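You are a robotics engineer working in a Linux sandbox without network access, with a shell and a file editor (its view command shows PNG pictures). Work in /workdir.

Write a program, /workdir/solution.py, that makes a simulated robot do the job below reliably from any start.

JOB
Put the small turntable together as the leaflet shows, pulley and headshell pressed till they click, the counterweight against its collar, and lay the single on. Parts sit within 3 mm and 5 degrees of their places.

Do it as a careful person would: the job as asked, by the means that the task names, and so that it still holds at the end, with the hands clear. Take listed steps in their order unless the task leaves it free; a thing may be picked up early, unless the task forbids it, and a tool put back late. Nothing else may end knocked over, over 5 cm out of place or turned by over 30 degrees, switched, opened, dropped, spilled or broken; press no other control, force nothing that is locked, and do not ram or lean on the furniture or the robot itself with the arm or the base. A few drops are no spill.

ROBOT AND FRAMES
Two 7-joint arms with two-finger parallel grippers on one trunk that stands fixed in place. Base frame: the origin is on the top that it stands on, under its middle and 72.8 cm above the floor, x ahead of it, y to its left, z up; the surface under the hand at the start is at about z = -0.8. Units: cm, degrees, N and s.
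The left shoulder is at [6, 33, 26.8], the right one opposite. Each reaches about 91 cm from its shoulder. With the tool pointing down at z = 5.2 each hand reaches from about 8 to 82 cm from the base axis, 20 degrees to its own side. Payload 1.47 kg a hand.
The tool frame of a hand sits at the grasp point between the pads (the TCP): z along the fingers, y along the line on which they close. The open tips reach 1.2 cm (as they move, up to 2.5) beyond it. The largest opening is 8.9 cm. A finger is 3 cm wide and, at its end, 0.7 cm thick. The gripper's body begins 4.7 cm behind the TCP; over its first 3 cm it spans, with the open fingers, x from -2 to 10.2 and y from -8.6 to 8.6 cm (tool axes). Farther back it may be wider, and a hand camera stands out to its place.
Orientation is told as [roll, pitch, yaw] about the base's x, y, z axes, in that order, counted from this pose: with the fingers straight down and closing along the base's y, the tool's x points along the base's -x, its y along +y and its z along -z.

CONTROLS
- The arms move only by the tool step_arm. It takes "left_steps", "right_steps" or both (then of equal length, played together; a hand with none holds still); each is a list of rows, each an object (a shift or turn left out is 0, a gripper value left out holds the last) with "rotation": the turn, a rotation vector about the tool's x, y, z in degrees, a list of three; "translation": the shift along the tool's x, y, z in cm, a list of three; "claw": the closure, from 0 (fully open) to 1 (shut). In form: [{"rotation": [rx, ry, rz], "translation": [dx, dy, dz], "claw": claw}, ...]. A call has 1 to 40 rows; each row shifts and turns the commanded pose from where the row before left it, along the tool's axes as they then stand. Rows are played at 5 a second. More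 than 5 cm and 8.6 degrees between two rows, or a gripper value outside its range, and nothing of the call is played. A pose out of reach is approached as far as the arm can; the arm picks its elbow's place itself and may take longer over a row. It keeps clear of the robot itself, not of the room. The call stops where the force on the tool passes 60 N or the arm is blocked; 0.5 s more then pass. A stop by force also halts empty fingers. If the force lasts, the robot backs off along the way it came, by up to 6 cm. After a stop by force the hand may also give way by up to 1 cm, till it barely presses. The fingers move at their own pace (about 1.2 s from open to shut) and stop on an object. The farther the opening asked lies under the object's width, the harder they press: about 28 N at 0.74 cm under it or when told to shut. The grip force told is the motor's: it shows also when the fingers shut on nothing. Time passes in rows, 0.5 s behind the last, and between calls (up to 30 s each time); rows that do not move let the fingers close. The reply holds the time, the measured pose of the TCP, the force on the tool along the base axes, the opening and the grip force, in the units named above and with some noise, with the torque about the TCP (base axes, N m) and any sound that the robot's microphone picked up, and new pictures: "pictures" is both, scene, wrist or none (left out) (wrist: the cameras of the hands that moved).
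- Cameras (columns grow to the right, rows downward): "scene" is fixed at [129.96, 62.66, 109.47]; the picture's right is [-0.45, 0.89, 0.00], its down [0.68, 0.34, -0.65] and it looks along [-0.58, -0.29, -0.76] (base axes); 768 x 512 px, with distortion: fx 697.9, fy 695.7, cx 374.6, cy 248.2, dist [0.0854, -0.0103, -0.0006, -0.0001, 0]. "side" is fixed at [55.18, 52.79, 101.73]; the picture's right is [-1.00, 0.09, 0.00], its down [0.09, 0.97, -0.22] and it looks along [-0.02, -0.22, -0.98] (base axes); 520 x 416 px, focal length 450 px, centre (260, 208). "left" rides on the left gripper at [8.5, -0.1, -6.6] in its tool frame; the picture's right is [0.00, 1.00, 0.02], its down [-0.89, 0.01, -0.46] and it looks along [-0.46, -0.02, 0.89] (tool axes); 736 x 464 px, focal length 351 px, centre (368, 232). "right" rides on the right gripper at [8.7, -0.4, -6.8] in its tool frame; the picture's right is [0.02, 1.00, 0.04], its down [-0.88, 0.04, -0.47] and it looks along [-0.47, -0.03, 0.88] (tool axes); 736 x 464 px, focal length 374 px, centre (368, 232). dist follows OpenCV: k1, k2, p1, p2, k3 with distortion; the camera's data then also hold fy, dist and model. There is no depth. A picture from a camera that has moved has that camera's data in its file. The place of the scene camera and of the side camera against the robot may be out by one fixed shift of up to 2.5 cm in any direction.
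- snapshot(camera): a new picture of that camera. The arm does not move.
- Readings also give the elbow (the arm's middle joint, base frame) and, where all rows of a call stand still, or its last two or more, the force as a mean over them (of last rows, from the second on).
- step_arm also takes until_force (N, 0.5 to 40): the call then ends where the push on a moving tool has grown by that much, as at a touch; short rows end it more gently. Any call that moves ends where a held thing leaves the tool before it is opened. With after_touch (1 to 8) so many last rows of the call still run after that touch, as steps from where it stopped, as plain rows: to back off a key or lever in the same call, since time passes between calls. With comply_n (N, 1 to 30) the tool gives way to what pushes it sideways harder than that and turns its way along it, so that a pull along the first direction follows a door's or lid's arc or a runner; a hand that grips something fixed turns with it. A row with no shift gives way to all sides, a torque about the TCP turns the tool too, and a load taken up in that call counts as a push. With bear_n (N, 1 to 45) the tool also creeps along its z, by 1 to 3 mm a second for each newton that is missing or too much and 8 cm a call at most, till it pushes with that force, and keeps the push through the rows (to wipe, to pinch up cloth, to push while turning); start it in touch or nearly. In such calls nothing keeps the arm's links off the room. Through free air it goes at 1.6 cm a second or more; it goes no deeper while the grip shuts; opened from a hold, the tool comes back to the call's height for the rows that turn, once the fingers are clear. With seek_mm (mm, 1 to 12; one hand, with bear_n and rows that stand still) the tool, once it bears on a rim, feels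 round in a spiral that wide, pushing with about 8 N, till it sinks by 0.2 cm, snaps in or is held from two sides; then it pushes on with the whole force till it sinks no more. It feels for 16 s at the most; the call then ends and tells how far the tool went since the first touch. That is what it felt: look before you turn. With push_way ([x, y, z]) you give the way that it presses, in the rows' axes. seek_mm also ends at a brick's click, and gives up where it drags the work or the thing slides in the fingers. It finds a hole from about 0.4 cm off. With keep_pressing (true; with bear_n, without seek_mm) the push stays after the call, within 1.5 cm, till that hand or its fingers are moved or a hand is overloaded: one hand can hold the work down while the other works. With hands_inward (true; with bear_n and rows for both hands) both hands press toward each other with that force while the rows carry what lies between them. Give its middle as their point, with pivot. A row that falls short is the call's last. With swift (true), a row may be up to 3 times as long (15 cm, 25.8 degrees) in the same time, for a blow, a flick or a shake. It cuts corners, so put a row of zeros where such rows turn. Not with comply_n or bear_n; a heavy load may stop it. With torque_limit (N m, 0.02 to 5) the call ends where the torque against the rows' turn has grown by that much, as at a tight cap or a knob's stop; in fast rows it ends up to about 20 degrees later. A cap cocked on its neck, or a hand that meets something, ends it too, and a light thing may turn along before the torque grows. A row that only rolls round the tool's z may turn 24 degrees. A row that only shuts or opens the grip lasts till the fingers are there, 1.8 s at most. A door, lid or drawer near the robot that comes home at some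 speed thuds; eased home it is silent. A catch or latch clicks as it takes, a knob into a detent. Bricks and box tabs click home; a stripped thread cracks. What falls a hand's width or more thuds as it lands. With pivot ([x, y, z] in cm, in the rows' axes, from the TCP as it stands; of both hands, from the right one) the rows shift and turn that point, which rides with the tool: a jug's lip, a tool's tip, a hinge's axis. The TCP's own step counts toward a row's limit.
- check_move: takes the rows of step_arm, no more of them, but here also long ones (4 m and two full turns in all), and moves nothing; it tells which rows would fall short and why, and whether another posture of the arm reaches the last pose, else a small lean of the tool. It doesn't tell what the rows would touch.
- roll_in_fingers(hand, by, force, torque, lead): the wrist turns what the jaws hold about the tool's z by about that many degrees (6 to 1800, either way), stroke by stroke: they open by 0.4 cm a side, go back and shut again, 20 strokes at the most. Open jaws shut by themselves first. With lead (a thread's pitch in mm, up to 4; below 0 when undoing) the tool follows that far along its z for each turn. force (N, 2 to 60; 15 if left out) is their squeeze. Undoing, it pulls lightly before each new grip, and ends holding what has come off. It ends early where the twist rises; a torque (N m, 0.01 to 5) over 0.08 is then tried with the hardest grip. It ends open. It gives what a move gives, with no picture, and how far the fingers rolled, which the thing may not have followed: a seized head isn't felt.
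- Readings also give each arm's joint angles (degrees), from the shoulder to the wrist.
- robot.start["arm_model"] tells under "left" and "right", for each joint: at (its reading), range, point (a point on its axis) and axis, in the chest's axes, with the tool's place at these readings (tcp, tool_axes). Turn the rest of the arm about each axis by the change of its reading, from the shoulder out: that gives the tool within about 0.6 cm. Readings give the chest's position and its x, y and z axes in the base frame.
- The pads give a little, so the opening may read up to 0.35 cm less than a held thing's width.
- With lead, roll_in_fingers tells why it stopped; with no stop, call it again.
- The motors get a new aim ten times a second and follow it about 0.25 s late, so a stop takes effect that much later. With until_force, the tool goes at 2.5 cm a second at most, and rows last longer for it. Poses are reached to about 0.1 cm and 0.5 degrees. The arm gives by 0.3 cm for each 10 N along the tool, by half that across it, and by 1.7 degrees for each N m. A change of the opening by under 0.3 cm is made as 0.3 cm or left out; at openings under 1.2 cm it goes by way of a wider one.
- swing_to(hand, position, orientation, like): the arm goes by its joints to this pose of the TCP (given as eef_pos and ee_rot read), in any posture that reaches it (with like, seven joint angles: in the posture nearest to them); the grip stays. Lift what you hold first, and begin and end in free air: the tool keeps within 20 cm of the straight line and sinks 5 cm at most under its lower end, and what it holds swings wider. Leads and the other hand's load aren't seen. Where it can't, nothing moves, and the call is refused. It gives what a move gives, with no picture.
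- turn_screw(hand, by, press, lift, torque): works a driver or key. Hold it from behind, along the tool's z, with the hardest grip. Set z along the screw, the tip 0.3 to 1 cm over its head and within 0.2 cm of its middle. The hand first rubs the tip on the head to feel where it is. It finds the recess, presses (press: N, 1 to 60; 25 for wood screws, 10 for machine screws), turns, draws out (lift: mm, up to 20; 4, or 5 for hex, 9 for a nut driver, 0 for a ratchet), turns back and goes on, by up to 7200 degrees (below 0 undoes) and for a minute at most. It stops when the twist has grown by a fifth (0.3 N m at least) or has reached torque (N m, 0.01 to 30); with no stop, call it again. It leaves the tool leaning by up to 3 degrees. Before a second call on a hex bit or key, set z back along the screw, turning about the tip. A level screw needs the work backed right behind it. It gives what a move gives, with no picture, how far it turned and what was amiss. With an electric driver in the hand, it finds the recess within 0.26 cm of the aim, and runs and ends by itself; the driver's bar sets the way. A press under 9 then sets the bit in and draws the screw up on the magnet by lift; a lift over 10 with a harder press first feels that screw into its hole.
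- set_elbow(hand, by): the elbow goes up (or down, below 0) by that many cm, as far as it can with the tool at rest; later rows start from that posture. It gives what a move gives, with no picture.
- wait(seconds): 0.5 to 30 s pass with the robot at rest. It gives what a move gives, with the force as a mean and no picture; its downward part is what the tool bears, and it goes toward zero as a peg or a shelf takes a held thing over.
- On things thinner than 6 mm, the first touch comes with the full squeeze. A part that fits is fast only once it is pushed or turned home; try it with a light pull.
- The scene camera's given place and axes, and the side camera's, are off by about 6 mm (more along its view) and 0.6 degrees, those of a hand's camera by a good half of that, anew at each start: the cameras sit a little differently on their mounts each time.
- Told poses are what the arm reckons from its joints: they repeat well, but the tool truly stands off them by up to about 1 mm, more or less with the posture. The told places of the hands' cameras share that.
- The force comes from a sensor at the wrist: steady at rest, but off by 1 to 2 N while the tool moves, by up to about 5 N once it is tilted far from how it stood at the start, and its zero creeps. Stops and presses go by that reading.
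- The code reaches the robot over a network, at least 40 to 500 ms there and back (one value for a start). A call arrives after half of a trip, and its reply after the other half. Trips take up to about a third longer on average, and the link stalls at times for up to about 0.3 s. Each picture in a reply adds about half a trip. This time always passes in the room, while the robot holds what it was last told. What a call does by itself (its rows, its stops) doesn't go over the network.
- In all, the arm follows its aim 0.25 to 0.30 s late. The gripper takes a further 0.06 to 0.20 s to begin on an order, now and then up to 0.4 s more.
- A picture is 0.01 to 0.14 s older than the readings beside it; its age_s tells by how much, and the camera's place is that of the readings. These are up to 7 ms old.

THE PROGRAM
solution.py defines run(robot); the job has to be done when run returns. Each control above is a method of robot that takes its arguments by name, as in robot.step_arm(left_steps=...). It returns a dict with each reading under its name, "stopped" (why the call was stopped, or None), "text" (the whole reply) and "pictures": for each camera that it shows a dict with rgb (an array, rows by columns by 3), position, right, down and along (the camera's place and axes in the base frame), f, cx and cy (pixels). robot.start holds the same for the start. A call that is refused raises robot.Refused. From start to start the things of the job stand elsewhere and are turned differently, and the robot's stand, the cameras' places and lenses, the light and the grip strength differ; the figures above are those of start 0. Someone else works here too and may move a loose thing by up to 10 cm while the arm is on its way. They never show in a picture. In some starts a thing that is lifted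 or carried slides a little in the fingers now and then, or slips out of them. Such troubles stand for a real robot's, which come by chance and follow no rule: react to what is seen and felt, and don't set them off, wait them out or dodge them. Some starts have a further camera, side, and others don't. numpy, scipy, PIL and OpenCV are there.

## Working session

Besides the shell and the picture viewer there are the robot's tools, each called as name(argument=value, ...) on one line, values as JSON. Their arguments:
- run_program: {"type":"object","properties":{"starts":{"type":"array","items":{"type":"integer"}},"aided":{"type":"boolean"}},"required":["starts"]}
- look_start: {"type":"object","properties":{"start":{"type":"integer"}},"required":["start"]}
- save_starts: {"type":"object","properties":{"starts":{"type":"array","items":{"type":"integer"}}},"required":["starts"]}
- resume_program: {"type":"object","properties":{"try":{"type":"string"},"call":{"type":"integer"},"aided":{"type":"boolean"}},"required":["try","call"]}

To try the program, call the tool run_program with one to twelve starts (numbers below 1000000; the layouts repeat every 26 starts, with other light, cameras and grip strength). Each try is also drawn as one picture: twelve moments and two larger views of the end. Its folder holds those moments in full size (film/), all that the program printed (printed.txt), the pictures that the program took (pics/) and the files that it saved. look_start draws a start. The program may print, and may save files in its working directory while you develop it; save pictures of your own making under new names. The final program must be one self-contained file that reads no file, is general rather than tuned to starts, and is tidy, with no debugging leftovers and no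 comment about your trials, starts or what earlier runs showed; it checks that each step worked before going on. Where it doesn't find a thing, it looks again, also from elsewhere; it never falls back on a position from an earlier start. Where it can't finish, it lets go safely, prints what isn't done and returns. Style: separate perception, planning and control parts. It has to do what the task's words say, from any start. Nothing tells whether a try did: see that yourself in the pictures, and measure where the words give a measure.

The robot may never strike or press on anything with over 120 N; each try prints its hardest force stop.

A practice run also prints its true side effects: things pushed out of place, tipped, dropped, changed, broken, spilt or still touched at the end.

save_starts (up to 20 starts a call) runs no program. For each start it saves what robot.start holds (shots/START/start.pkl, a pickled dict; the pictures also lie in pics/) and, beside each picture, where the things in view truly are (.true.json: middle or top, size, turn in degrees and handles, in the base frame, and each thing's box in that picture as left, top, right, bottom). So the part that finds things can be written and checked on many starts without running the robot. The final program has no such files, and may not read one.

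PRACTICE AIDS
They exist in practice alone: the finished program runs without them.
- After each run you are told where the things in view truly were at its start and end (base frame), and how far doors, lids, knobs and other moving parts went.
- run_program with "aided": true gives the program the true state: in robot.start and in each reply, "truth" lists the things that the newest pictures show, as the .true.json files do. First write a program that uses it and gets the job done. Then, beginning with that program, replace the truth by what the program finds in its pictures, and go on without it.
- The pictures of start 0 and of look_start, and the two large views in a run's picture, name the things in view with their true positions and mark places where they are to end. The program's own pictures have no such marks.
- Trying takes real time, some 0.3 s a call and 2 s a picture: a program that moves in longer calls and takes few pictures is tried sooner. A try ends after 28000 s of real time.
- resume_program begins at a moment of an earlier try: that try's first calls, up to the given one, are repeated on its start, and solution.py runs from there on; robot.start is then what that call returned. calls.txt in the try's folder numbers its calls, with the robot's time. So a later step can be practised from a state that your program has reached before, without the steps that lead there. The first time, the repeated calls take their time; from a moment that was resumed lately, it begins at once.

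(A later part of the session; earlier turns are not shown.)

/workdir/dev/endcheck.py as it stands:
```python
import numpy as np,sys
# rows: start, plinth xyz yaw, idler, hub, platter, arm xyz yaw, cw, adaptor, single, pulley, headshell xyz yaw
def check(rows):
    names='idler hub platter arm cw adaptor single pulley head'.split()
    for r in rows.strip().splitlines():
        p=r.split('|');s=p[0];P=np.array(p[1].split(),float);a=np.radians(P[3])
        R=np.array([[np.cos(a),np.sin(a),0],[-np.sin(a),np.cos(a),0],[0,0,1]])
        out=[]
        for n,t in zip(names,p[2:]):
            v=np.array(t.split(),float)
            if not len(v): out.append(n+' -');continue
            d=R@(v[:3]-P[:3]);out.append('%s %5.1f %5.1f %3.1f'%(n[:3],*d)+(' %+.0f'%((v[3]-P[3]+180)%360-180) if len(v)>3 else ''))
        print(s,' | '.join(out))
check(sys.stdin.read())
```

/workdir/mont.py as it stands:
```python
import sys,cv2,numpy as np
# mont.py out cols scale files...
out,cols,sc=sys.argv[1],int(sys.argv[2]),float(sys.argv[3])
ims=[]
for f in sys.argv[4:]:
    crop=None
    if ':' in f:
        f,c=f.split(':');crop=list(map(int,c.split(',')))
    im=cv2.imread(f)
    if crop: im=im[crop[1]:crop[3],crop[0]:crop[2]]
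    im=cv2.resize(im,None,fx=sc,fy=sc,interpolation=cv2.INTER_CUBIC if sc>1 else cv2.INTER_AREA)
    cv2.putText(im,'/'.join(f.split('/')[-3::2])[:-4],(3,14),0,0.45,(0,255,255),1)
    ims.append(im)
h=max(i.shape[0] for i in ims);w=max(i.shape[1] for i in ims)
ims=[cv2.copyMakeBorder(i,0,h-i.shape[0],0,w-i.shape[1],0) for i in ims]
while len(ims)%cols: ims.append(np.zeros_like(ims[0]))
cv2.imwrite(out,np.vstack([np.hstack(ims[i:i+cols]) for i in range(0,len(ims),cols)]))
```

run_program(starts=[572,574,576,578,580,582,584,586,588,590,592,594])

```text
start 572: the program ran to its end; ended at 618 s after 321 calls; force stops 0; side effects: none; picture: runs/074_start572/film.png
truly, at the start (base frame, cm): turntable plinth middle [60.4, 20.5, 5.0], turned 3.0 degrees; idler wheel middle [59.6, 36.1, 0.6], turned -173.0 degrees; platter hub middle [82.8, 33.8, 2.7], turned -99.0 degrees; teal platter middle [34.2, 18.0, 2.8], turned 49.0 degrees; tone arm middle [22.1, 22.6, 4.2], turned -179.0 degrees; counterweight middle [47.2, 33.3, 1.3], turned 180.0 degrees; centre adaptor middle [68.8, 38.0, 0.5], turned 60.0 degrees; vinyl single middle [84.2, 18.9, 2.7], turned 180.0 degrees; motor pulley middle [62.5, 34.9, 0.8], turned 59.0 degrees; headshell middle [37.0, 32.6, 1.2], turned 72.0 degrees; leaflet middle [60.3, -10.4, 12.5], turned 178.0 degrees; red work board middle [58.3, 22.3, 2.5], turned -179.0 degrees
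truly, at the end (base frame, cm): turntable plinth middle [60.4, 20.5, 5.0], turned 3.0 degrees; idler wheel middle [53.6, 17.7, 6.5], turned -145.0 degrees; platter hub middle [56.9, 20.3, 6.9], turned -53.0 degrees; teal platter middle [56.9, 20.3, 7.9], turned 33.0 degrees; tone arm middle [69.8, 23.2, 8.4], turned 4.0 degrees; counterweight middle [69.4, 29.6, 9.3], turned 4.0 degrees; centre adaptor middle [56.9, 20.3, 9.1], turned -38.0 degrees; vinyl single middle [56.9, 20.4, 8.5], turned 146.0 degrees; motor pulley middle [51.8, 16.3, 6.4], turned 110.0 degrees; headshell middle [71.0, 14.0, 9.3], turned 4.0 degrees; red work board middle [58.3, 22.3, 2.5], turned -179.0 degrees; leaflet middle [60.3, -10.4, 12.5], turned 178.0 degrees
The turntable is put together.

start 574: the program ran to its end; ended at 467 s after 281 calls; force stops 0; side effects: none; picture: runs/074_start574/film.png
truly, at the start (base frame, cm): turntable plinth middle [53.5, 18.2, 5.3], turned -163.0 degrees; idler wheel middle [55.8, 37.2, 0.9], turned 162.0 degrees; platter hub middle [79.5, 38.2, 3.0], turned 153.0 degrees; teal platter middle [29.2, 18.1, 3.1], turned 101.0 degrees; tone arm middle [17.0, 22.3, 4.5], turned -177.0 degrees; counterweight middle [41.7, 33.7, 1.6], turned -177.0 degrees; centre adaptor middle [71.5, 39.6, 0.8], turned 79.0 degrees; vinyl single middle [79.1, 20.5, 3.0], turned 15.0 degrees; motor pulley middle [47.7, 36.2, 1.1], turned -124.0 degrees; headshell middle [31.2, 31.7, 1.5], turned -88.0 degrees; leaflet middle [53.8, -4.3, 12.8], turned -178.0 degrees; red work board middle [53.2, 23.1, 2.8], turned -177.0 degrees
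truly, at the end (base frame, cm): turntable plinth middle [53.5, 18.2, 5.3], turned -163.0 degrees; idler wheel middle [59.4, 22.5, 6.8], turned -155.0 degrees; platter hub middle [56.8, 19.2, 7.2], turned 173.0 degrees; teal platter middle [56.8, 19.2, 8.2], turned 152.0 degrees; tone arm middle [45.1, 13.3, 8.7], turned -163.0 degrees; counterweight middle [46.9, 7.2, 9.6], turned -164.0 degrees; centre adaptor middle [56.8, 19.3, 9.4], turned 116.0 degrees; vinyl single middle [56.8, 19.3, 8.8], turned -48.0 degrees; motor pulley middle [60.8, 24.3, 6.7], turned -84.0 degrees; headshell middle [41.7, 22.1, 9.5], turned -163.0 degrees; red work board middle [53.2, 23.1, 2.8], turned -177.0 degrees; leaflet middle [53.8, -4.3, 12.8], turned -178.0 degrees
The turntable is put together.

start 576: the program ran to its end; ended at 698 s after 336 calls; force stops 0; side effects: none; picture: runs/074_start576/film.png
truly, at the start (base frame, cm): turntable plinth middle [56.7, 17.8, 5.4], turned -169.0 degrees; idler wheel middle [74.4, 38.0, 1.0], turned 31.0 degrees; platter hub middle [81.9, 37.3, 3.1], turned 143.0 degrees; teal platter middle [34.4, 15.8, 3.2], turned 117.0 degrees; tone arm middle [21.9, 19.2, 4.6], turned -173.0 degrees; counterweight middle [45.9, 32.3, 1.7], turned -173.0 degrees; centre adaptor middle [67.9, 35.2, 1.2], turned -29.0 degrees; vinyl single middle [84.1, 21.4, 3.1], turned 29.0 degrees; motor pulley middle [61.0, 37.3, 1.2], turned -143.0 degrees; headshell middle [37.5, 32.7, 1.6], turned 55.0 degrees; leaflet middle [62.3, -9.3, 12.9], turned -167.0 degrees; red work board middle [58.0, 22.4, 2.9], turned -173.0 degrees
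truly, at the end (base frame, cm): turntable plinth middle [56.7, 17.8, 5.4], turned -169.0 degrees; idler wheel middle [63.0, 21.4, 6.9], turned 109.0 degrees; platter hub middle [60.1, 18.4, 7.3], turned 166.0 degrees; teal platter middle [60.1, 18.4, 8.3], turned 120.0 degrees; tone arm middle [47.8, 13.8, 8.8], turned -169.0 degrees; counterweight middle [49.0, 7.5, 9.7], turned -169.0 degrees; centre adaptor middle [60.1, 18.4, 9.5], turned -47.0 degrees; vinyl single middle [60.1, 18.5, 8.9], turned -28.0 degrees; motor pulley middle [64.6, 23.1, 6.8], turned 161.0 degrees; headshell middle [45.3, 22.8, 9.6], turned -169.0 degrees; red work board middle [58.0, 22.4, 2.9], turned -173.0 degrees; leaflet middle [62.3, -9.3, 12.9], turned -167.0 degrees
adaptor: the fingers missed it
The turntable is put together.

start 578: the simulator could not run this start; take another

start 580: the program ran to its end; ended at 670 s after 329 calls; force stops 0; side effects: none; picture: runs/074_start580/film.png
truly, at the start (base frame, cm): turntable plinth middle [57.3, 9.9, 5.4], turned -170.0 degrees; idler wheel middle [33.1, 24.1, 1.0], turned -85.0 degrees; platter hub middle [78.0, 25.5, 3.1], turned 168.0 degrees; teal platter middle [34.2, 11.4, 3.2], turned -95.0 degrees; tone arm middle [22.7, 17.3, 4.5], turned 175.0 degrees; counterweight middle [48.0, 27.4, 1.6], turned 103.0 degrees; centre adaptor middle [55.3, 25.5, 1.2], turned -75.0 degrees; vinyl single middle [84.0, 6.7, 3.0], turned 1.0 degrees; motor pulley middle [53.4, 31.4, 0.3], turned 143.0 degrees; headshell middle [39.0, 27.1, 1.5], turned 143.0 degrees; leaflet middle [56.1, -18.8, 12.8], turned 176.0 degrees; red work board middle [58.6, 12.9, 2.8], turned 175.0 degrees
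truly, at the end (base frame, cm): turntable plinth middle [57.4, 9.9, 5.4], turned -170.0 degrees; idler wheel middle [63.8, 13.5, 6.9], turned -26.0 degrees; platter hub middle [60.8, 10.5, 7.3], turned -119.0 degrees; teal platter middle [60.9, 10.5, 8.3], turned -96.0 degrees; tone arm middle [48.4, 6.2, 8.7], turned -170.0 degrees; counterweight middle [49.5, -0.1, 9.6], turned -170.0 degrees; centre adaptor middle [60.8, 10.5, 9.5], turned -83.0 degrees; vinyl single middle [60.8, 10.6, 8.8], turned -40.0 degrees; motor pulley middle [65.4, 15.1, 6.8], turned -177.0 degrees; headshell middle [46.2, 15.2, 9.5], turned -170.0 degrees; red work board middle [58.7, 12.9, 2.8], turned 175.0 degrees; leaflet middle [56.1, -18.8, 12.8], turned 176.0 degrees
The turntable is put together.

start 582: the program ran to its end; ended at 1008 s after 522 calls; force stops 0; side effects: none; picture: runs/074_start582/film.png
truly, at the start (base frame, cm): turntable plinth middle [55.6, 16.9, 4.9], turned -166.0 degrees; idler wheel middle [73.8, 26.5, 0.5], turned -40.0 degrees; platter hub middle [82.1, 31.3, 2.6], turned -56.0 degrees; teal platter middle [32.7, 13.3, 2.7], turned -133.0 degrees; tone arm middle [20.3, 16.9, 4.1], turned -174.0 degrees; counterweight middle [44.4, 29.5, 1.2], turned -174.0 degrees; centre adaptor middle [69.8, 32.2, 0.7], turned 167.0 degrees; vinyl single middle [82.4, 18.1, 2.6], turned -8.0 degrees; motor pulley middle [50.0, 29.1, 0.7], turned -20.0 degrees; headshell middle [36.6, 28.0, 1.1], turned -154.0 degrees; leaflet middle [50.9, -13.9, 12.4], turned 176.0 degrees; red work board middle [56.4, 19.4, 2.4], turned -174.0 degrees
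truly, at the end (base frame, cm): turntable plinth middle [55.3, 16.8, 4.9], turned -165.0 degrees; idler wheel middle [61.4, 20.9, 6.4], turned 25.0 degrees; platter hub middle [58.7, 17.7, 6.8], turned 26.0 degrees; teal platter middle [58.7, 17.7, 7.8], turned -128.0 degrees; tone arm middle [46.7, 12.3, 8.3], turned -165.0 degrees; counterweight middle [48.3, 6.0, 9.2], turned -165.0 degrees; centre adaptor middle [58.7, 17.7, 9.0], turned 152.0 degrees; vinyl single middle [58.7, 17.7, 8.4], turned -71.0 degrees; motor pulley middle [62.9, 22.6, 6.3], turned 86.0 degrees; headshell middle [43.6, 21.1, 9.1], turned -165.0 degrees; leaflet middle [50.9, -13.9, 12.4], turned 176.0 degrees; red work board middle [56.5, 19.4, 2.4], turned -174.0 degrees
hub: it did not go on
hub: it did not go on
hub: it did not go on
hub: it did not go on
tone arm: it slipped out of the fingers
counterweight: it slipped out of the fingers
The turntable is put together.

start 584: the program ran to its end; ended at 553 s after 298 calls; force stops 0; side effects: none; picture: runs/074_start584/film.png
truly, at the start (base frame, cm): turntable plinth middle [54.5, 24.0, 4.9], turned 172.0 degrees; idler wheel middle [61.2, 42.7, 0.5], turned -125.0 degrees; platter hub middle [81.9, 46.1, 2.6], turned -144.0 degrees; teal platter middle [32.0, 23.2, 2.7], turned -12.0 degrees; tone arm middle [19.6, 26.7, 4.1], turned -174.0 degrees; counterweight middle [43.7, 39.4, 1.2], turned -174.0 degrees; centre adaptor middle [72.5, 36.3, 0.7], turned -1.0 degrees; vinyl single middle [81.8, 28.1, 2.6], turned -3.0 degrees; motor pulley middle [46.5, 41.8, 0.7], turned -3.0 degrees; headshell middle [36.6, 36.4, 1.1], turned -138.0 degrees; leaflet middle [53.9, -1.0, 12.4], turned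 -168.0 degrees; red work board middle [55.7, 29.3, 2.4], turned -174.0 degrees
truly, at the end (base frame, cm): turntable plinth middle [54.5, 23.9, 4.9], turned 172.0 degrees; idler wheel middle [61.7, 25.4, 6.4], turned -118.0 degrees; platter hub middle [58.0, 23.5, 6.8], turned -109.0 degrees; teal platter middle [58.0, 23.5, 7.8], turned -25.0 degrees; tone arm middle [44.8, 23.0, 8.3], turned 172.0 degrees; counterweight middle [44.0, 16.6, 9.2], turned 172.0 degrees; centre adaptor middle [58.0, 23.5, 9.0], turned 29.0 degrees; vinyl single middle [58.0, 23.6, 8.4], turned -64.0 degrees; motor pulley middle [63.7, 26.5, 6.3], turned -12.0 degrees; headshell middle [45.4, 32.3, 9.1], turned 172.0 degrees; red work board middle [55.7, 29.3, 2.4], turned -174.0 degrees; leaflet middle [53.9, -1.0, 12.4], turned -168.0 degrees
truly, parts that move: black player clock key slides from 0 (shut) to 3 (open) mm: -0 at the start, -0 to -0 on the way, -0 at the end; clock reset key slides from 0 (shut) to 3 (open) mm: -0 at the start, -0 to -0 on the way, -0 at the end
The turntable is put together.

start 586: the program ran to its end; ended at 643 s after 360 calls; force stops 0; side effects: none; picture: runs/074_start586/film.png
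truly, at the start (base frame, cm): turntable plinth middle [55.7, 13.3, 5.1], turned 174.0 degrees; idler wheel middle [58.4, 32.2, 0.7], turned 49.0 degrees; platter hub middle [75.8, 31.4, 2.8], turned 102.0 degrees; teal platter middle [33.4, 17.5, 2.9], turned 118.0 degrees; tone arm middle [22.0, 23.5, 4.3], turned 174.0 degrees; counterweight middle [48.1, 31.1, 1.4], turned 174.0 degrees; centre adaptor middle [66.5, 29.3, 0.9], turned -128.0 degrees; vinyl single middle [83.2, 12.6, 2.8], turned -179.0 degrees; motor pulley middle [53.1, 29.4, 0.9], turned 69.0 degrees; headshell middle [39.3, 29.9, 1.3], turned 86.0 degrees; leaflet middle [49.6, -13.2, 12.6], turned -178.0 degrees; red work board middle [57.9, 18.9, 2.6], turned 174.0 degrees
truly, at the end (base frame, cm): turntable plinth middle [55.2, 13.1, 5.1], turned 173.0 degrees; idler wheel middle [62.4, 14.6, 6.6], turned 68.0 degrees; platter hub middle [58.7, 12.7, 7.0], turned 161.0 degrees; teal platter middle [58.7, 12.7, 8.0], turned 116.0 degrees; tone arm middle [45.6, 12.0, 8.5], turned 173.0 degrees; counterweight middle [44.8, 5.6, 9.4], turned 173.0 degrees; centre adaptor middle [58.7, 12.7, 9.2], turned -153.0 degrees; vinyl single middle [58.6, 12.7, 8.6], turned 173.0 degrees; motor pulley middle [64.4, 15.7, 6.5], turned 90.0 degrees; headshell middle [46.0, 21.3, 9.3], turned 173.0 degrees; red work board middle [58.1, 18.9, 2.6], turned 174.0 degrees; leaflet middle [49.6, -13.2, 12.6], turned -178.0 degrees
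headshell: the fingers missed it
The turntable is put together.

start 588: the program ran to its end; ended at 724 s after 398 calls; force stops 0; side effects: none; picture: runs/074_start588/film.png
truly, at the start (base frame, cm): turntable plinth middle [51.4, 13.7, 5.3], turned -179.0 degrees; idler wheel middle [71.7, 29.1, 0.9], turned -98.0 degrees; platter hub middle [85.7, 25.4, 3.0], turned -131.0 degrees; teal platter middle [28.5, 13.9, 3.1], turned 113.0 degrees; tone arm middle [16.9, 19.5, 4.5], turned 176.0 degrees; counterweight middle [42.8, 28.0, 1.6], turned 176.0 degrees; centre adaptor middle [63.0, 27.9, 1.1], turned 19.0 degrees; vinyl single middle [78.4, 10.6, 3.0], turned -18.0 degrees; motor pulley middle [45.7, 33.0, 0.2], turned 174.0 degrees; headshell middle [33.0, 29.5, 1.5], turned -118.0 degrees; leaflet middle [46.5, -14.0, 12.8], turned -176.0 degrees; red work board middle [52.9, 16.1, 2.8], turned 176.0 degrees
truly, at the end (base frame, cm): turntable plinth middle [51.5, 13.0, 5.3], turned -178.0 degrees; idler wheel middle [58.3, 15.7, 6.8], turned -63.0 degrees; platter hub middle [55.0, 13.2, 7.2], turned 81.0 degrees; teal platter middle [55.0, 13.2, 8.2], turned 102.0 degrees; tone arm middle [42.1, 10.5, 8.7], turned -179.0 degrees; counterweight middle [42.2, 4.1, 9.6], turned -179.0 degrees; centre adaptor middle [55.0, 13.2, 9.4], turned -78.0 degrees; vinyl single middle [55.0, 13.2, 8.8], turned -66.0 degrees; motor pulley middle [60.1, 17.0, 6.7], turned 94.0 degrees; headshell middle [41.1, 19.8, 9.5], turned -179.0 degrees; red work board middle [53.3, 14.7, 2.8], turned 175.0 degrees; leaflet middle [46.5, -14.0, 12.8], turned -176.0 degrees
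truly, parts that move: black player clock key slides from 0 (shut) to 3 (open) mm: -0 at the start, -0 to -0 on the way, -0 at the end; clock reset key slides from 0 (shut) to 3 (open) mm: -0 at the start, -0 to -0 on the way, -0 at the end; white player clock key slides from 0 (shut) to 3 (open) mm: -0 at the start, -0 to -0 on the way, -0 at the end
idler: it is not where it was
hub: it is not where it was
counterweight: it is not where it was
The turntable is put together.

start 590: the program ran to its end; ended at 572 s after 311 calls; force stops 0; side effects: none; picture: runs/074_start590/film.png
truly, at the start (base frame, cm): turntable plinth middle [50.8, 10.3, 5.8], turned 175.0 degrees; idler wheel middle [53.4, 27.1, 1.4], turned 162.0 degrees; platter hub middle [78.9, 26.7, 3.5], turned 124.0 degrees; teal platter middle [28.2, 13.4, 3.6], turned 56.0 degrees; tone arm middle [16.7, 19.3, 5.0], turned 175.0 degrees; counterweight middle [42.9, 27.1, 2.1], turned 175.0 degrees; centre adaptor middle [62.7, 27.1, 1.6], turned 6.0 degrees; vinyl single middle [78.0, 8.6, 3.5], turned -16.0 degrees; motor pulley middle [58.4, 32.1, 0.7], turned 136.0 degrees; headshell middle [31.8, 28.7, 2.0], turned 46.0 degrees; leaflet middle [58.0, -17.9, 13.3], turned 169.0 degrees; empty can middle [-11.5, 68.5, 23.8], turned 101.0 degrees; red work board middle [52.7, 14.9, 3.3], turned 175.0 degrees; empty can middle [-15.7, 55.4, 23.8], turned 122.0 degrees
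truly, at the end (base frame, cm): turntable plinth middle [50.8, 10.3, 5.8], turned 175.0 degrees; idler wheel middle [57.9, 12.1, 7.3], turned -167.0 degrees; platter hub middle [54.3, 10.0, 7.7], turned 153.0 degrees; teal platter middle [54.3, 10.0, 8.7], turned 80.0 degrees; tone arm middle [41.1, 8.9, 9.2], turned 175.0 degrees; counterweight middle [40.6, 2.5, 10.1], turned 175.0 degrees; centre adaptor middle [54.3, 10.0, 9.9], turned -14.0 degrees; vinyl single middle [54.3, 10.0, 9.3], turned -26.0 degrees; motor pulley middle [59.9, 13.2, 7.2], turned 87.0 degrees; headshell middle [41.2, 18.2, 10.0], turned 175.0 degrees; red work board middle [52.7, 14.9, 3.3], turned 175.0 degrees; leaflet middle [58.0, -17.9, 13.3], turned 169.0 degrees
The turntable is put together.

start 592: the program ran to its end; ended at 676 s after 358 calls; force stops 0; side effects: none; picture: runs/074_start592/film.png
truly, at the start (base frame, cm): turntable plinth middle [52.9, 21.3, 4.9], turned -175.0 degrees; idler wheel middle [58.5, 36.0, 0.5], turned 84.0 degrees; platter hub middle [45.8, 40.4, 1.7], turned 98.0 degrees; teal platter middle [29.7, 18.6, 2.7], turned -54.0 degrees; tone arm middle [17.4, 22.5, 4.0], turned -176.0 degrees; counterweight middle [41.9, 34.4, 1.1], turned -176.0 degrees; centre adaptor middle [75.1, 33.7, 0.7], turned 54.0 degrees; vinyl single middle [79.6, 22.0, 2.5], turned 13.0 degrees; motor pulley middle [47.8, 33.4, 0.7], turned -27.0 degrees; headshell middle [33.0, 35.0, 1.0], turned 35.0 degrees; leaflet middle [63.1, -4.2, 12.3], turned -176.0 degrees; red work board middle [53.6, 24.0, 2.3], turned -176.0 degrees
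truly, at the end (base frame, cm): turntable plinth middle [52.9, 21.3, 4.9], turned -175.0 degrees; idler wheel middle [59.6, 24.3, 6.4], turned 162.0 degrees; platter hub middle [56.4, 21.6, 6.8], turned 79.0 degrees; teal platter middle [56.5, 21.6, 7.8], turned -51.0 degrees; tone arm middle [43.7, 18.3, 8.2], turned -175.0 degrees; counterweight middle [44.2, 11.9, 9.1], turned -175.0 degrees; centre adaptor middle [56.4, 21.6, 9.0], turned 87.0 degrees; vinyl single middle [56.4, 21.7, 8.3], turned 16.0 degrees; motor pulley middle [61.4, 25.7, 6.3], turned 87.0 degrees; headshell middle [42.2, 27.6, 9.0], turned -175.0 degrees; red work board middle [53.6, 24.0, 2.3], turned -176.0 degrees; leaflet middle [63.1, -4.2, 12.3], turned -176.0 degrees
idler: it is not where it was
The turntable is put together.

start 594: the program ran to its end; ended at 595 s after 333 calls; force stops 0; side effects: none; picture: runs/074_start594/film.png
truly, at the start (base frame, cm): turntable plinth middle [54.8, 14.5, 4.9], turned 175.0 degrees; idler wheel middle [45.7, 36.8, -0.4], turned 74.0 degrees; platter hub middle [79.3, 31.5, 2.6], turned 46.0 degrees; teal platter middle [31.9, 16.1, 2.7], turned -83.0 degrees; tone arm middle [20.2, 21.6, 4.1], turned 177.0 degrees; counterweight middle [46.0, 30.3, 1.2], turned 177.0 degrees; centre adaptor middle [72.4, 26.2, 0.7], turned 71.0 degrees; vinyl single middle [81.8, 13.1, 2.6], turned -3.0 degrees; motor pulley middle [58.2, 28.3, 0.7], turned -75.0 degrees; headshell middle [38.9, 29.3, 1.1], turned 160.0 degrees; leaflet middle [54.5, -12.5, 12.4], turned 176.0 degrees; red work board middle [56.3, 18.4, 2.3], turned 177.0 degrees
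truly, at the end (base frame, cm): turntable plinth middle [54.8, 14.5, 4.9], turned 175.0 degrees; idler wheel middle [61.9, 16.3, 6.4], turned 20.0 degrees; platter hub middle [58.3, 14.2, 6.8], turned 52.0 degrees; teal platter middle [58.3, 14.1, 7.8], turned -83.0 degrees; tone arm middle [45.2, 13.1, 8.3], turned 175.0 degrees; counterweight middle [44.6, 6.7, 9.2], turned 175.0 degrees; centre adaptor middle [58.3, 14.2, 9.0], turned 59.0 degrees; vinyl single middle [58.3, 14.2, 8.4], turned -57.0 degrees; motor pulley middle [63.9, 17.4, 6.3], turned -40.0 degrees; headshell middle [45.3, 22.4, 9.1], turned 175.0 degrees; red work board middle [56.3, 18.4, 2.3], turned 177.0 degrees; leaflet middle [54.5, -12.5, 12.4], turned 176.0 degrees
The turntable is put together.
```

```bash
cd /workdir && python3 dev/endcheck.py <<'E'
572|60.4 20.5 5.0 3|53.6 17.7 6.5|56.9 20.3 6.9|56.9 20.3 7.9|69.8 23.2 8.4 4|69.4 29.6 9.3|56.9 20.3 9.1|56.9 20.4 8.5|51.8 16.3 6.4|71.0 14.0 9.3 4
574|53.5 18.2 5.3 -163|59.4 22.5 6.8|56.8 19.2 7.2|56.8 19.2 8.2|45.1 13.3 8.7 -163|46.9 7.2 9.6|56.8 19.3 9.4|56.8 19.3 8.8|60.8 24.3 6.7|41.7 22.1 9.5 -163
576|56.7 17.8 5.4 -169|63.0 21.4 6.9|60.1 18.4 7.3|60.1 18.4 8.3|47.8 13.8 8.8 -169|49.0 7.5 9.7|60.1 18.4 9.5|60.1 18.5 8.9|64.6 23.1 6.8|45.3 22.8 9.6 -169
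580|57.4 9.9 5.4 -170|63.8 13.5 6.9|60.8 10.5 7.3|60.9 10.5 8.3|48.4 6.2 8.7 -170|49.5 -0.1 9.6|60.8 10.5 9.5|60.8 10.6 8.8|65.4 15.1 6.8|46.2 15.2 9.5 -170
582|55.3 16.8 4.9 -165|61.4 20.9 6.4|58.7 17.7 6.8|58.7 17.7 7.8|46.7 12.3 8.3 -165|48.3 6.0 9.2|58.7 17.7 9.0|58.7 17.7 8.4|62.9 22.6 6.3|43.6 21.1 9.1 -165
584|54.5 23.9 4.9 172|61.7 25.4 6.4|58.0 23.5 6.8|58.0 23.5 7.8|44.8 23.0 8.3 172|44.0 16.6 9.2|58.0 23.5 9.0|58.0 23.6 8.4|63.7 26.5 6.3|45.4 32.3 9.1 172
586|55.2 13.1 5.1 173|62.4 14.6 6.6|58.7 12.7 7.0|58.7 12.7 8.0|45.6 12.0 8.5 173|44.8 5.6 9.4|58.7 12.7 9.2|58.6 12.7 8.6|64.4 15.7 6.5|46.0 21.3 9.3 173
588|51.5 13.0 5.3 -178|58.3 15.7 6.8|55.0 13.2 7.2|55.0 13.2 8.2|42.1 10.5 8.7 -179|42.2 4.1 9.6|55.0 13.2 9.4|55.0 13.2 8.8|60.1 17.0 6.7|41.1 19.8 9.5 -179
590|50.8 10.3 5.8 175|57.9 12.1 7.3|54.3 10.0 7.7|54.3 10.0 8.7|41.1 8.9 9.2 175|40.6 2.5 10.1|54.3 10.0 9.9|54.3 10.0 9.3|59.9 13.2 7.2|41.2 18.2 10.0 175
592|52.9 21.3 4.9 -175|59.6 24.3 6.4|56.4 21.6 6.8|56.5 21.6 7.8|43.7 18.3 8.2 -175|44.2 11.9 9.1|56.4 21.6 9.0|56.4 21.7 8.3|61.4 25.7 6.3|42.2 27.6 9.0 -175
594|54.8 14.5 4.9 175|61.9 16.3 6.4|58.3 14.2 6.8|58.3 14.1 7.8|45.2 13.1 8.3 175|44.6 6.7 9.2|58.3 14.2 9.0|58.3 14.2 8.4|63.9 17.4 6.3|45.3 22.4 9.1 175
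E
grep -n "wait" runs/074_start582/calls.txt; ls runs/074_start582/pics | grep png | tr '\n' ' '
```

```text
572 idl  -6.9  -2.4 1.5 | hub  -3.5  -0.0 1.9 | pla  -3.5  -0.0 2.9 | arm   9.5   2.2 3.4 +1 | cw   9.5   8.6 4.3 | ada  -3.5  -0.0 4.1 | sin  -3.5   0.1 3.5 | pul  -8.8  -3.7 1.4 | hea  10.2  -7.0 4.3 +1
574 idl  -6.9  -2.4 1.5 | hub  -3.4   0.0 1.9 | pla  -3.4   0.0 2.9 | arm   9.5   2.2 3.4 +0 | cw   9.5   8.6 4.3 | ada  -3.5  -0.1 4.1 | sin  -3.5  -0.1 3.5 | pul  -8.8  -3.7 1.4 | hea  10.1  -7.2 4.2 +0
576 idl  -6.9  -2.3 1.5 | hub  -3.5   0.1 1.9 | pla  -3.5   0.1 2.9 | arm   9.5   2.2 3.4 +0 | cw   9.5   8.6 4.3 | ada  -3.5   0.1 4.1 | sin  -3.5  -0.0 3.5 | pul  -8.8  -3.7 1.4 | hea  10.2  -7.1 4.2 +0
580 idl  -6.9  -2.4 1.5 | hub  -3.5  -0.0 1.9 | pla  -3.6   0.0 2.9 | arm   9.5   2.1 3.3 +0 | cw   9.5   8.5 4.2 | ada  -3.5  -0.0 4.1 | sin  -3.5  -0.1 3.4 | pul  -8.8  -3.7 1.4 | hea  10.1  -7.2 4.1 +0
582 idl  -7.0  -2.4 1.5 | hub  -3.5   0.0 1.9 | pla  -3.5   0.0 2.9 | arm   9.5   2.1 3.4 +0 | cw   9.6   8.6 4.3 | ada  -3.5   0.0 4.1 | sin  -3.5   0.0 3.5 | pul  -8.8  -3.6 1.4 | hea  10.2  -7.2 4.2 +0
584 idl  -6.9  -2.5 1.5 | hub  -3.5  -0.1 1.9 | pla  -3.5  -0.1 2.9 | arm   9.5   2.2 3.4 +0 | cw   9.4   8.7 4.3 | ada  -3.5  -0.1 4.1 | sin  -3.5  -0.2 3.5 | pul  -8.7  -3.9 1.4 | hea  10.2  -7.1 4.2 +0
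586 idl  -7.0  -2.4 1.5 | hub  -3.5  -0.0 1.9 | pla  -3.5  -0.0 2.9 | arm   9.4   2.3 3.4 +0 | cw   9.4   8.7 4.3 | ada  -3.5  -0.0 4.1 | sin  -3.4  -0.0 3.5 | pul  -8.8  -3.7 1.4 | hea  10.1  -7.0 4.2 +0
588 idl  -6.9  -2.5 1.5 | hub  -3.5  -0.1 1.9 | pla  -3.5  -0.1 2.9 | arm   9.5   2.2 3.4 -1 | cw   9.6   8.6 4.3 | ada  -3.5  -0.1 4.1 | sin  -3.5  -0.1 3.5 | pul  -8.7  -3.7 1.4 | hea  10.2  -7.2 4.2 -1
590 idl  -6.9  -2.4 1.5 | hub  -3.5  -0.0 1.9 | pla  -3.5  -0.0 2.9 | arm   9.5   2.2 3.4 +0 | cw   9.5   8.7 4.3 | ada  -3.5  -0.0 4.1 | sin  -3.5  -0.0 3.5 | pul  -8.8  -3.7 1.4 | hea  10.3  -7.0 4.2 +0
592 idl  -6.9  -2.4 1.5 | hub  -3.5   0.0 1.9 | pla  -3.6   0.0 2.9 | arm   9.4   2.2 3.3 +0 | cw   9.5   8.6 4.2 | ada  -3.5   0.0 4.1 | sin  -3.5  -0.1 3.4 | pul  -8.9  -3.6 1.4 | hea  10.1  -7.2 4.1 +0
594 idl  -6.9  -2.4 1.5 | hub  -3.5  -0.0 1.9 | pla  -3.5   0.1 2.9 | arm   9.4   2.2 3.4 +0 | cw   9.5   8.7 4.3 | ada  -3.5  -0.0 4.1 | sin  -3.5  -0.0 3.5 | pul  -8.8  -3.7 1.4 | hea  10.2  -7.0 4.2 +0
116:116 241.4 s wait
135:135 299.3 s wait
180:180 395.2 s wait
199:199 440.5 s wait
307:307 620.5 s wait
361:361 713.9 s wait
000_left.png 000_right.png 000_scene.png 000_side.png 001_scene.png 002_left.png 003_side.png 010_left.png 012_left.png 016_left.png 019_left.png 023_left.png 025_left.png 028_left.png 030_left.png 033_right.png 039_left.png 042_left.png 052_left.png 054_left.png 064_left.png 079_left.png 082_left.png 092_left.png 094_left.png 104_left.png 108_left.png 111_left.png 119_left.png 123_left.png 137_left.png 140_right.png 142_left.png 145_left.png 159_left.png 162_right.png 172_left.png 175_left.png 177_left.png 183_left.png 186_left.png 194_left.png 196_left.png 212_right.png 214_left.png 216_left.png 230_left.png 233_right.png 241_left.png 243_left.png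 245_left.png 249_left.png 252_left.png 262_left.png 264_left.png 274_left.png 279_left.png 282_left.png 289_right.png 291_right.png 293_right.png 297_right.png 299_right.png 311_right.png 313_right.png 322_right.png 326_right.png 336_left.png 339_left.png 347_right.png 352_left.png 357_left.png 359_left.png 364_left.png 367_left.png 377_left.png 379_left.png 388_left.png 391_left.png 394_left.png 404_right.png 407_left.png 410_left.png 412_left.png 416_left.png 419_left.png 438_left.png 442_left.png 444_left.png 447_left.png 451_left.png 459_left.png 461_left.png 478_left.png 485_left.png 488_left.png 495_left.png 497_left.png 506_left.png 509_left.png 512_left.png 521_left.png 523_left.png 530_left.png 533_left.png 536_left.png 542_right.png 544_right.png 546_right.png 558_right.png 562_right.png 565_left.png 568_left.png 570_left.png 
```

```bash
cd /workdir && cat src/45_grasps.py src/60_arm.py
```

```text
@dataclass(eq=False)
class Grasp:
    """The tool's pose in a part's frame, the part's width there and how awkward it is."""

    tool: np.ndarray
    width: float
    cost: float = 0.0
    play: float = 1.2

    def dearer(self, cost, **changes):
        return replace(self, cost=self.cost + cost, **changes)

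    @property
    def opening(self):
        return self.width + self.play

    def path(self, part):
        """The tool's poses from a few cm off to the grip."""
        return [part.frame @ self.tool @ shift(-back * Z) for back in (3, 1.2, 0)]

    def lifted(self, tool):
        """Where the tool goes from the grip to raise the part clear."""
        return shift(4 * Z) @ tool


@dataclass(eq=False)
class Scoop(Grasp):
    """A grasp of a disc's rim: the lower finger slips under it at a slant and tips the disc up."""

    slant: float = 35.0
    tipping: np.ndarray = None

    def path(self, part):
        entry = turn(Y, self.slant, -part.extent * X) @ shift((self.play / 2 - 0.2) * Z)
        entry, tipped = (part.frame @ frame @ self.tool for frame in (entry, self.tipping))
        return [entry @ shift(-4 * Z), entry, between(entry, tipped, 0.5), tipped]

    def lifted(self, tool):
        """The disc is brought level as it rises."""
        up, pads = (tool @ inverse(self.tool))[:3, 2], carry(tool, tip_reach(self.width) * Z)
        return shift((2 + angle_between(up, Z) / 4) * Z) @ aligning(up, Z, pads) @ tool


def pinch(point, camera_side, lean, width, floor, aside=None):
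    """A grasp round a point from above whose lowest finger corner comes down to floor."""
    tilt = np.radians(lean)
    aside = np.clip(lean / 30, -0.8, 0.8) if aside is None else aside
    depth = (point[2] - floor - 1.5 * abs(np.sin(tilt)) + aside * np.sin(tilt)) / np.cos(tilt)
    depth = min(depth, 2.0)
    tool = tool_pose(point, camera_side, lean) @ shift((-aside, 0, depth - tip_reach(width)))
    return Grasp(tool, width, (lean / 30) ** 2 + 4 * max(0.45 - depth, 0))


def with_narrow(grasps):
    """The grasps, and the same with the fingers barely open, for tight places."""
    return [*grasps, *(grasp.dearer(2.5, play=0.6) for grasp in grasps)]


def round_grasps(width, middle, floor, leans=(0, -12, -22, -32, -45, -58, 15)):
    """Grasps across a round part at a height, also with the part near either edge of the pads."""
    return with_narrow([*(pinch(middle * Z, 0, lean, width, floor) for lean in leans),
                        *(pinch(middle * Z, 0, 0, width, floor, aside).dearer(3)
                          for aside in (-0.8, 0.8))])


def hub_grasps():
    """Grasps across its disc or, failing that, its spindle."""
    leans = (0, -12, -22, -32, -45, 15, 30, 45)
    return [*round_grasps(5.2, HUB_HEIGHT / 2, -0.7, leans),
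            *(pinch(3.0 * Z, 0, lean, 0.7, HUB_HEIGHT + 0.25).dearer(5) for lean in leans)]


def tone_arm_grasps():
    """Grasps across its pivot, preferably with the camera over the tube."""
    ways = ((0, 0.4, None), (3.5, 1.3, None), (4, 0.9, -0.8), (4, 0.9, 0.8))
    return with_narrow([pinch(1.9 * Z, side, lean, 2.2, floor, aside).dearer(cost + side / 60)
                        for cost, floor, aside in ways
                        for side, lean in product((0, 180), (0, -10, -20, -30, 15))])


def counterweight_grasps():
    """Grasps across its round side with the face that leads, -z, at the fingers' edge."""
    grasps = [(pinch(ORIGIN, 0, lean, 2.4, floor, 0.45 + lean / 20), cost)
              for floor, cost in ((-0.53, 2), (-0.95, 0)) for lean in (0, -15, -30, 15)]
    return with_narrow([grasp.dearer(cost, tool=turn(Y, 90) @ grasp.tool)
                        for grasp, cost in grasps])


def headshell_grasps():
    """Grasps across its plate, clear of its finger lift; best with the camera over the socket."""
    grasps = []
    for (side, cost), lean in product(((180, 0), (0, 2)), (0, -15, -30, -42, 15)):
        grasp = pinch(1.2 * X + 0.2 * Z, side, lean, 1.6, -1.0, 0)
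        lift = min(carry(inverse(grasp.tool), FINGER_LIFT)[:, 0], key=abs)
        clear = shift((lift - 1.85 * np.sign(lift)) * X)
        grasps.append(grasp.dearer(cost, tool=grasp.tool @ clear))
    return with_narrow(grasps)


def rim_grasps(radius, thickness, bite):
    """The fingers over and under the rim of a disc that lies on a stand or leans on something."""

    def play(slant):
        """What keeps the upper fingertip clear of the disc."""
        return (0.4 + thickness + bite * np.sin(slant)) / np.cos(slant) - thickness + 0.2

    grip = np.array([bite - radius - tip_reach(thickness), 0, thickness / 2])
    ways = ((0, 34, 15, STAND_RADIUS), (5, 42, 20, STAND_RADIUS), (9, 52, 24, STAND_RADIUS),
            (4, 22, 7, radius), (4, 8, 0, 0))
    return [Scoop(pose(np.column_stack([up * Y, up * Z, X]), grip), thickness, cost,
                  play(np.radians(slant)), slant, turn(Y, tipping, hinge * X))
            for up in (1, -1) for cost, slant, tipping, hinge in ways]


@dataclass
class Push:
    """How to press a part home: where the fingertips stand (own axes), how hard, how far open."""

    point: tuple
    force: float
    opening: float = 0.0


@dataclass(eq=False)
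class Fitting:
    """How one part goes on: onto what, where there, which way (own axes) and how far.

    Tilt is how it stands in its seat when it is let go, and slack how far the fingers then open.
    A part that goes on sideways does so at a known height over the board.
    """

    name: str
    carrier: str
    seat: np.ndarray
    way: np.ndarray
    travel: float
    grasps: list
    spin_step: int = 15
    reversible: bool = False
    push: Push = None
    clicks: bool = False
    snug: bool = False
    tilt: np.ndarray = field(default_factory=pose)
    slack: float = 1.0
    height: float = None

    @property
    def is_disc(self):
        return isinstance(self.grasps[0], Scoop)

    @property
    def goes_down(self):
        return self.seat[2, :3] @ self.way < -0.5

    @property
    def needs_steadying(self):
        """Whether pressing it home would push the plinth along."""
        return self.clicks and not self.goes_down

    @property
    def spins(self):
        return [turn(Z, angle) for angle in range(0, 360, self.spin_step)]

    def seated(self, scene):
        return model(self.name, scene[self.carrier].frame @ self.seat)

    def direction(self, scene):
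        return self.seated(scene).frame[:3, :3] @ self.way

    def shortfall(self, scene, part):
        """How far the part has still to go into its seat, and how far it lies beside the way."""
        offset, way = self.seated(scene).position - part.position, self.direction(scene)
        return offset @ way, np.linalg.norm(np.cross(offset, way))

    def tool_at(self, scene, spin, held, gap):
        """The tool's pose when the part, held at a pose in the tool, is a gap short of its seat."""
        return self.seated(scene).frame @ spin @ shift(-gap * self.way) @ self.tilt @ inverse(held)


FITTINGS = (
    Fitting("pulley", "plinth", shift(MOTOR), -Z, 1.0, round_grasps(1.4, 0.7, 0.25),
            push=Push((0, 0, PULLEY_HEIGHT), 52), clicks=True),
    Fitting("idler", "plinth", shift(IDLER_POST), -Z, 1.1, round_grasps(3.0, 0.5, 0.13)),
    Fitting("hub", "plinth", shift(BEARING), -Z, SHAFT_LENGTH, hub_grasps()),
    Fitting("platter", "hub", shift(HUB_HEIGHT * Z), -Z, SPINDLE_TOP - HUB_HEIGHT,
            rim_grasps(7.5, PLATTER_HEIGHT, 2.35), spin_step=5),
    Fitting("tone arm", "plinth", shift(ARM_POST) @ turn(Z, -90), -Z, 1.9,
            tone_arm_grasps(), spin_step=360),
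    Fitting("counterweight", "tone arm", shift(TUBE + (COLLAR_FACE - 0.8) * X) @ turn(Y, -90), -Z,
            COLLAR_FACE - STUB_END, counterweight_grasps(), reversible=True, height=9.17,
            push=Push((-0.5, 0, 2.3), 5, opening=1.3)),
    Fitting("headshell", "tone arm", shift(TUBE + TUBE_END * X), -X, PLUG_END - TUBE_END,
            headshell_grasps(), spin_step=360, height=9.27,
            push=Push((HEADSHELL_NOSE + 1.5, 0, -0.5), 30), clicks=True),
    Fitting("adaptor", "hub", shift((HUB_HEIGHT + PLATTER_HEIGHT) * Z), -Z, 1.1,
            round_grasps(3.7, 0.7, 0.2)),
    Fitting("single", "adaptor", pose(), -Z, 1.2, rim_grasps(8.75, 0.18, 2.0), spin_step=5,
            tilt=turn(Y, 4.6, 7.5 * X), slack=0.5, snug=True),
)


# ======================================================================================
# Control: the arms
# ======================================================================================


class Setback(Exception):
    """A step did not go as planned."""


def need(value, complaint):
    """The value, unless it is missing or false."""
    if value is None or value is False or value is np.False_:
        raise Setback(complaint)
    return value


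class Arm:
    """One arm with its gripper and camera. It keeps track of its aim and of what it holds."""

    POINTING_DOWN = np.diag([-1.0, 1.0, -1.0])
    ROWS_PER_CALL, STIFFNESS = 40, 14.0

    def __init__(self, robot, hand):
        self.robot, self.hand = robot, hand
        self.chain, self.mount = Chain(robot.start, hand), Mount()
        self.clicks, self.stuck = 0, False
        self.held, self.held_width, self.squeezing, self.lost = None, 0.0, False, None
        self._read(robot.start)
        self.aim, self.post, self.unloaded = self.tool, self.tool, self.force
        self.camera = inverse(self.tool) @ View(robot.start["pictures"][hand], self.mount).told

    def _read(self, reply):
        angles = Rotation.from_euler("xyz", reply[f"{self.hand}_ee_rot"], degrees=True)
        self.tool = pose(angles.as_matrix() @ self.POINTING_DOWN, reply[f"{self.hand}_eef_pos"])
        self.joints = np.array(reply[f"{self.hand}_joint angles"])
        self.opening = float(np.clip(reply[f"{self.hand}_width"], 0, MAX_OPENING))
        self.force = np.array(reply.get(f"{self.hand}_mean force")
                              or reply[f"{self.hand}_contact_force"])
        self.stopped = reply["stopped"]
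        self.clicks += "heard: snap" in reply["text"]
        if self.stopped:
            self.aim = self.tool
        if self.held and (self.opening < 0.3 * self.held_width
                          or "left the tool" in str(self.stopped)):
            self.held, self.lost = None, self.load()
            raise Setback("it slipped out of the fingers")

    def _play(self, rows, **options):
        self._read(self.robot.step_arm(**{f"{self.hand}_steps": rows}, **options))

    def follow(self, poses, **options):
        """Moves through the poses, one a row. Tells whether nothing stopped it."""
        for first in range(0, len(poses), self.ROWS_PER_CALL):
            rows = []
            for goal in poses[first:first + self.ROWS_PER_CALL]:
                step, self.aim = inverse(self.aim) @ goal, goal
                rows.append({"translation": step[:3, 3].tolist(),
                             "rotation": vector_of(step).tolist()})
            self._play(rows, **options)
            if self.stopped:
                return False
        return True

    def move(self, *corners, pace=4.0, spin=8.0):
        """Moves along the corners, which it has to reach."""
        need(self.follow(spaced([self.aim, *corners], pace, spin)), "the arm was stopped")
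        distance, angle = separation(self.aim, self.tool)
        self.stuck = distance > 2 or angle > 8
        if self.stuck:
            self.aim = self.tool
            raise Setback("the arm fell short")

    def rise_to(self, height):
        """Goes straight up to about a height, unless it is higher."""
        if self.aim[2, 3] < height:
            self.follow(spaced([self.aim, shift((height - self.aim[2, 3]) * Z) @ self.aim], 3, 8))
            self.aim = self.tool
        need(self.tool[2, 3] > height - 5, "the hand cannot rise")

    def feel(self, *corners, force, pace):
        """Moves slowly along the corners till it touches something. Tells whether it did."""
        return not self.follow(spaced([self.aim, *corners], pace, 5 * pace), until_force=force)

    def settle(self, goal, way, tolerance=0.04):
        """Goes to the goal and corrects till the tool lies on the line through it along way."""
        self.move(goal, pace=1.5)
        for _ in range(4):
            miss = np.cross(self.tool[:3, 3] - goal[:3, 3], way)
            if np.linalg.norm(miss) < tolerance:
                break
            self.aim = between(self.aim, self.tool, 0.7)
            self.move(goal)

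    def press(self, way, force, reach):
        """Pushes along a way, giving way sideways, till a click, the force or the reach's end."""
        unloaded, start, clicks = self.unloaded, self.tool[:3, 3], self.clicks
        for _ in range(30):
            load = self.force - unloaded
            push = -load @ way
            if self.clicks > clicks or push > force or (self.tool[:3, 3] - start) @ way > reach:
                break
            step = np.clip(force - push, 1.2, 4) / self.STIFFNESS * way + 0.03 * (load + push * way)
            if not self.follow([shift(step) @ self.aim]):
                break

    def ease(self):
        """Stops pushing."""
        if np.linalg.norm(self.force - self.unloaded) > 1.5:
            self.move(self.tool, pace=0.5)

    def comb(self, depth, aside):
        """Rests a disc lightly just past its pin and draws it back in a zigzag till it catches."""
        ahead = unit(self.aim[:3, 2] * (1, 1, 0))
        side = np.cross(Z, ahead)
        start = shift(0.35 * ahead + aside * side - depth * Z) @ self.aim
        self.move(shift(depth * Z) @ start, start, pace=0.3)
        start = shift(np.clip(0.1 * (self.force - self.unloaded)[2] - 0.15, 0, 0.35) * Z) @ start
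        self.follow([shift(0.45 * np.sin(10 * np.pi * share) * side - 0.8 * share * ahead) @ start
                     for share in np.linspace(0, 1, 41)[1:]], until_force=4)
        self.ease()
        pull = (self.force - self.unloaded) * (1, 1, 0)
        self.move(shift(np.clip(0.05 * pull, -0.2, 0.2)) @ self.aim)

    def seek(self, way):
        """Bears lightly along a way and feels round till the load sinks in."""
        self.follow([self.aim] * 5, bear_n=8, seek_mm=3, push_way=(way @ self.aim[:3, :3]).tolist())
        self.aim = self.tool

    def swing(self, goal):
        """Goes to the goal by the joints, into the usual posture."""
        joints = need(self.chain.posture(goal), "a pose is out of reach")
        angles = Rotation.from_matrix(goal[:3, :3] @ self.POINTING_DOWN).as_euler("xyz", True)
        reply = self.robot.swing_to(hand=self.hand, position=goal[:3, 3].tolist(),
                                    orientation=angles.tolist(), like=joints.tolist())
        self.aim, self.stuck = goal, False
        self._read(reply)
        need(not self.stopped, "the arm was stopped")

    def raise_elbow(self):
        """Goes back into the usual posture on the spot, if it can."""
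        if self.chain.posture(self.aim) is not None:
            with suppress(self.robot.Refused):
                self.swing(self.aim)

    def open_to(self, opening):
        self.held, self.squeezing = None, opening == 0
        self._play([{"claw": float(np.clip(1 - opening / MAX_OPENING, 0, 1))}])

    def grip(self, part, grasp):
        """Shuts the fingers on a part that lies between them as the grasp has it."""
        self.open_to(0)
        self.tare()
        if abs(self.opening - grasp.width) > min(0.4, 0.6 * grasp.width):
            self.open_to(grasp.opening)
            raise Setback("the fingers missed it")
        self.held, self.held_width = part.at(inverse(grasp.tool)), self.opening

    def tare(self):
        """Stands still and takes the force felt as zero."""
        self.follow([self.aim] * 3)
        self.unloaded = self.force

    def load(self):
        """What it holds, in the base frame."""
        pads = self.tool @ shift((tip_reach(self.opening) - 0.6) * Z)
        return Body(self.held.name, self.held.solids, self.tool @ self.held.frame, pads)

    def correct_load(self, body):
        self.held = self.held.at(inverse(self.tool) @ body.frame)

    def riders(self):
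        """Points on the hand and its load, in the tool's frame."""
        load = [carry(self.held.frame, skin(self.held.solids))] if self.held else []
        return np.concatenate([hand_skin(self.opening), *load])

    def body(self):
        return Body("hand", hand_solids(round(self.opening, 1)), self.tool)

    def limbs(self):
        return self.chain.body(self.joints)

    def look(self, *covers):
        """A view from its camera; covers are moving things that hide a part of the scene."""
        picture = self.robot.snapshot(camera=self.hand)["pictures"][self.hand]
        fingers = Body("fingers", self.body().solids[:6], self.tool)
        return View(picture, self.mount, [fingers, *covers, *([self.load()] if self.held else [])])
```

```bash
cd /workdir && P=runs/074_start582/pics && python3 mont.py /tmp/m.png 3 0.8 $P/108_left.png $P/111_left.png $P/119_left.png $P/123_left.png $P/137_left.png $P/145_left.png $P/186_left.png $P/196_left.png $P/216_left.png $P/252_left.png $P/264_left.png $P/274_left.png; sed -n 95,118p runs/074_start582/calls.txt | tr '\n' ';'
```

```text
95 179.9 s step_arm;96 181.2 s step_arm;97 183.2 s step_arm;98 187.1 s step_arm;99 187.3 s snapshot;100 189.7 s step_arm;101 190.9 s swing_to;102 191.0 s snapshot;103 192.9 s step_arm;104 193.8 s step_arm;105 194.6 s step_arm;106 195.4 s step_arm;107 196.2 s step_arm;108 197.4 s step_arm;109 199.0 s step_arm;110 216.3 s step_arm;111 217.8 s step_arm;112 235.0 s step_arm;113 236.5 s step_arm;114 236.7 s snapshot;115 238.8 s step_arm;116 241.4 s wait;117 241.4 s snapshot;118 244.2 s step_arm;
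```

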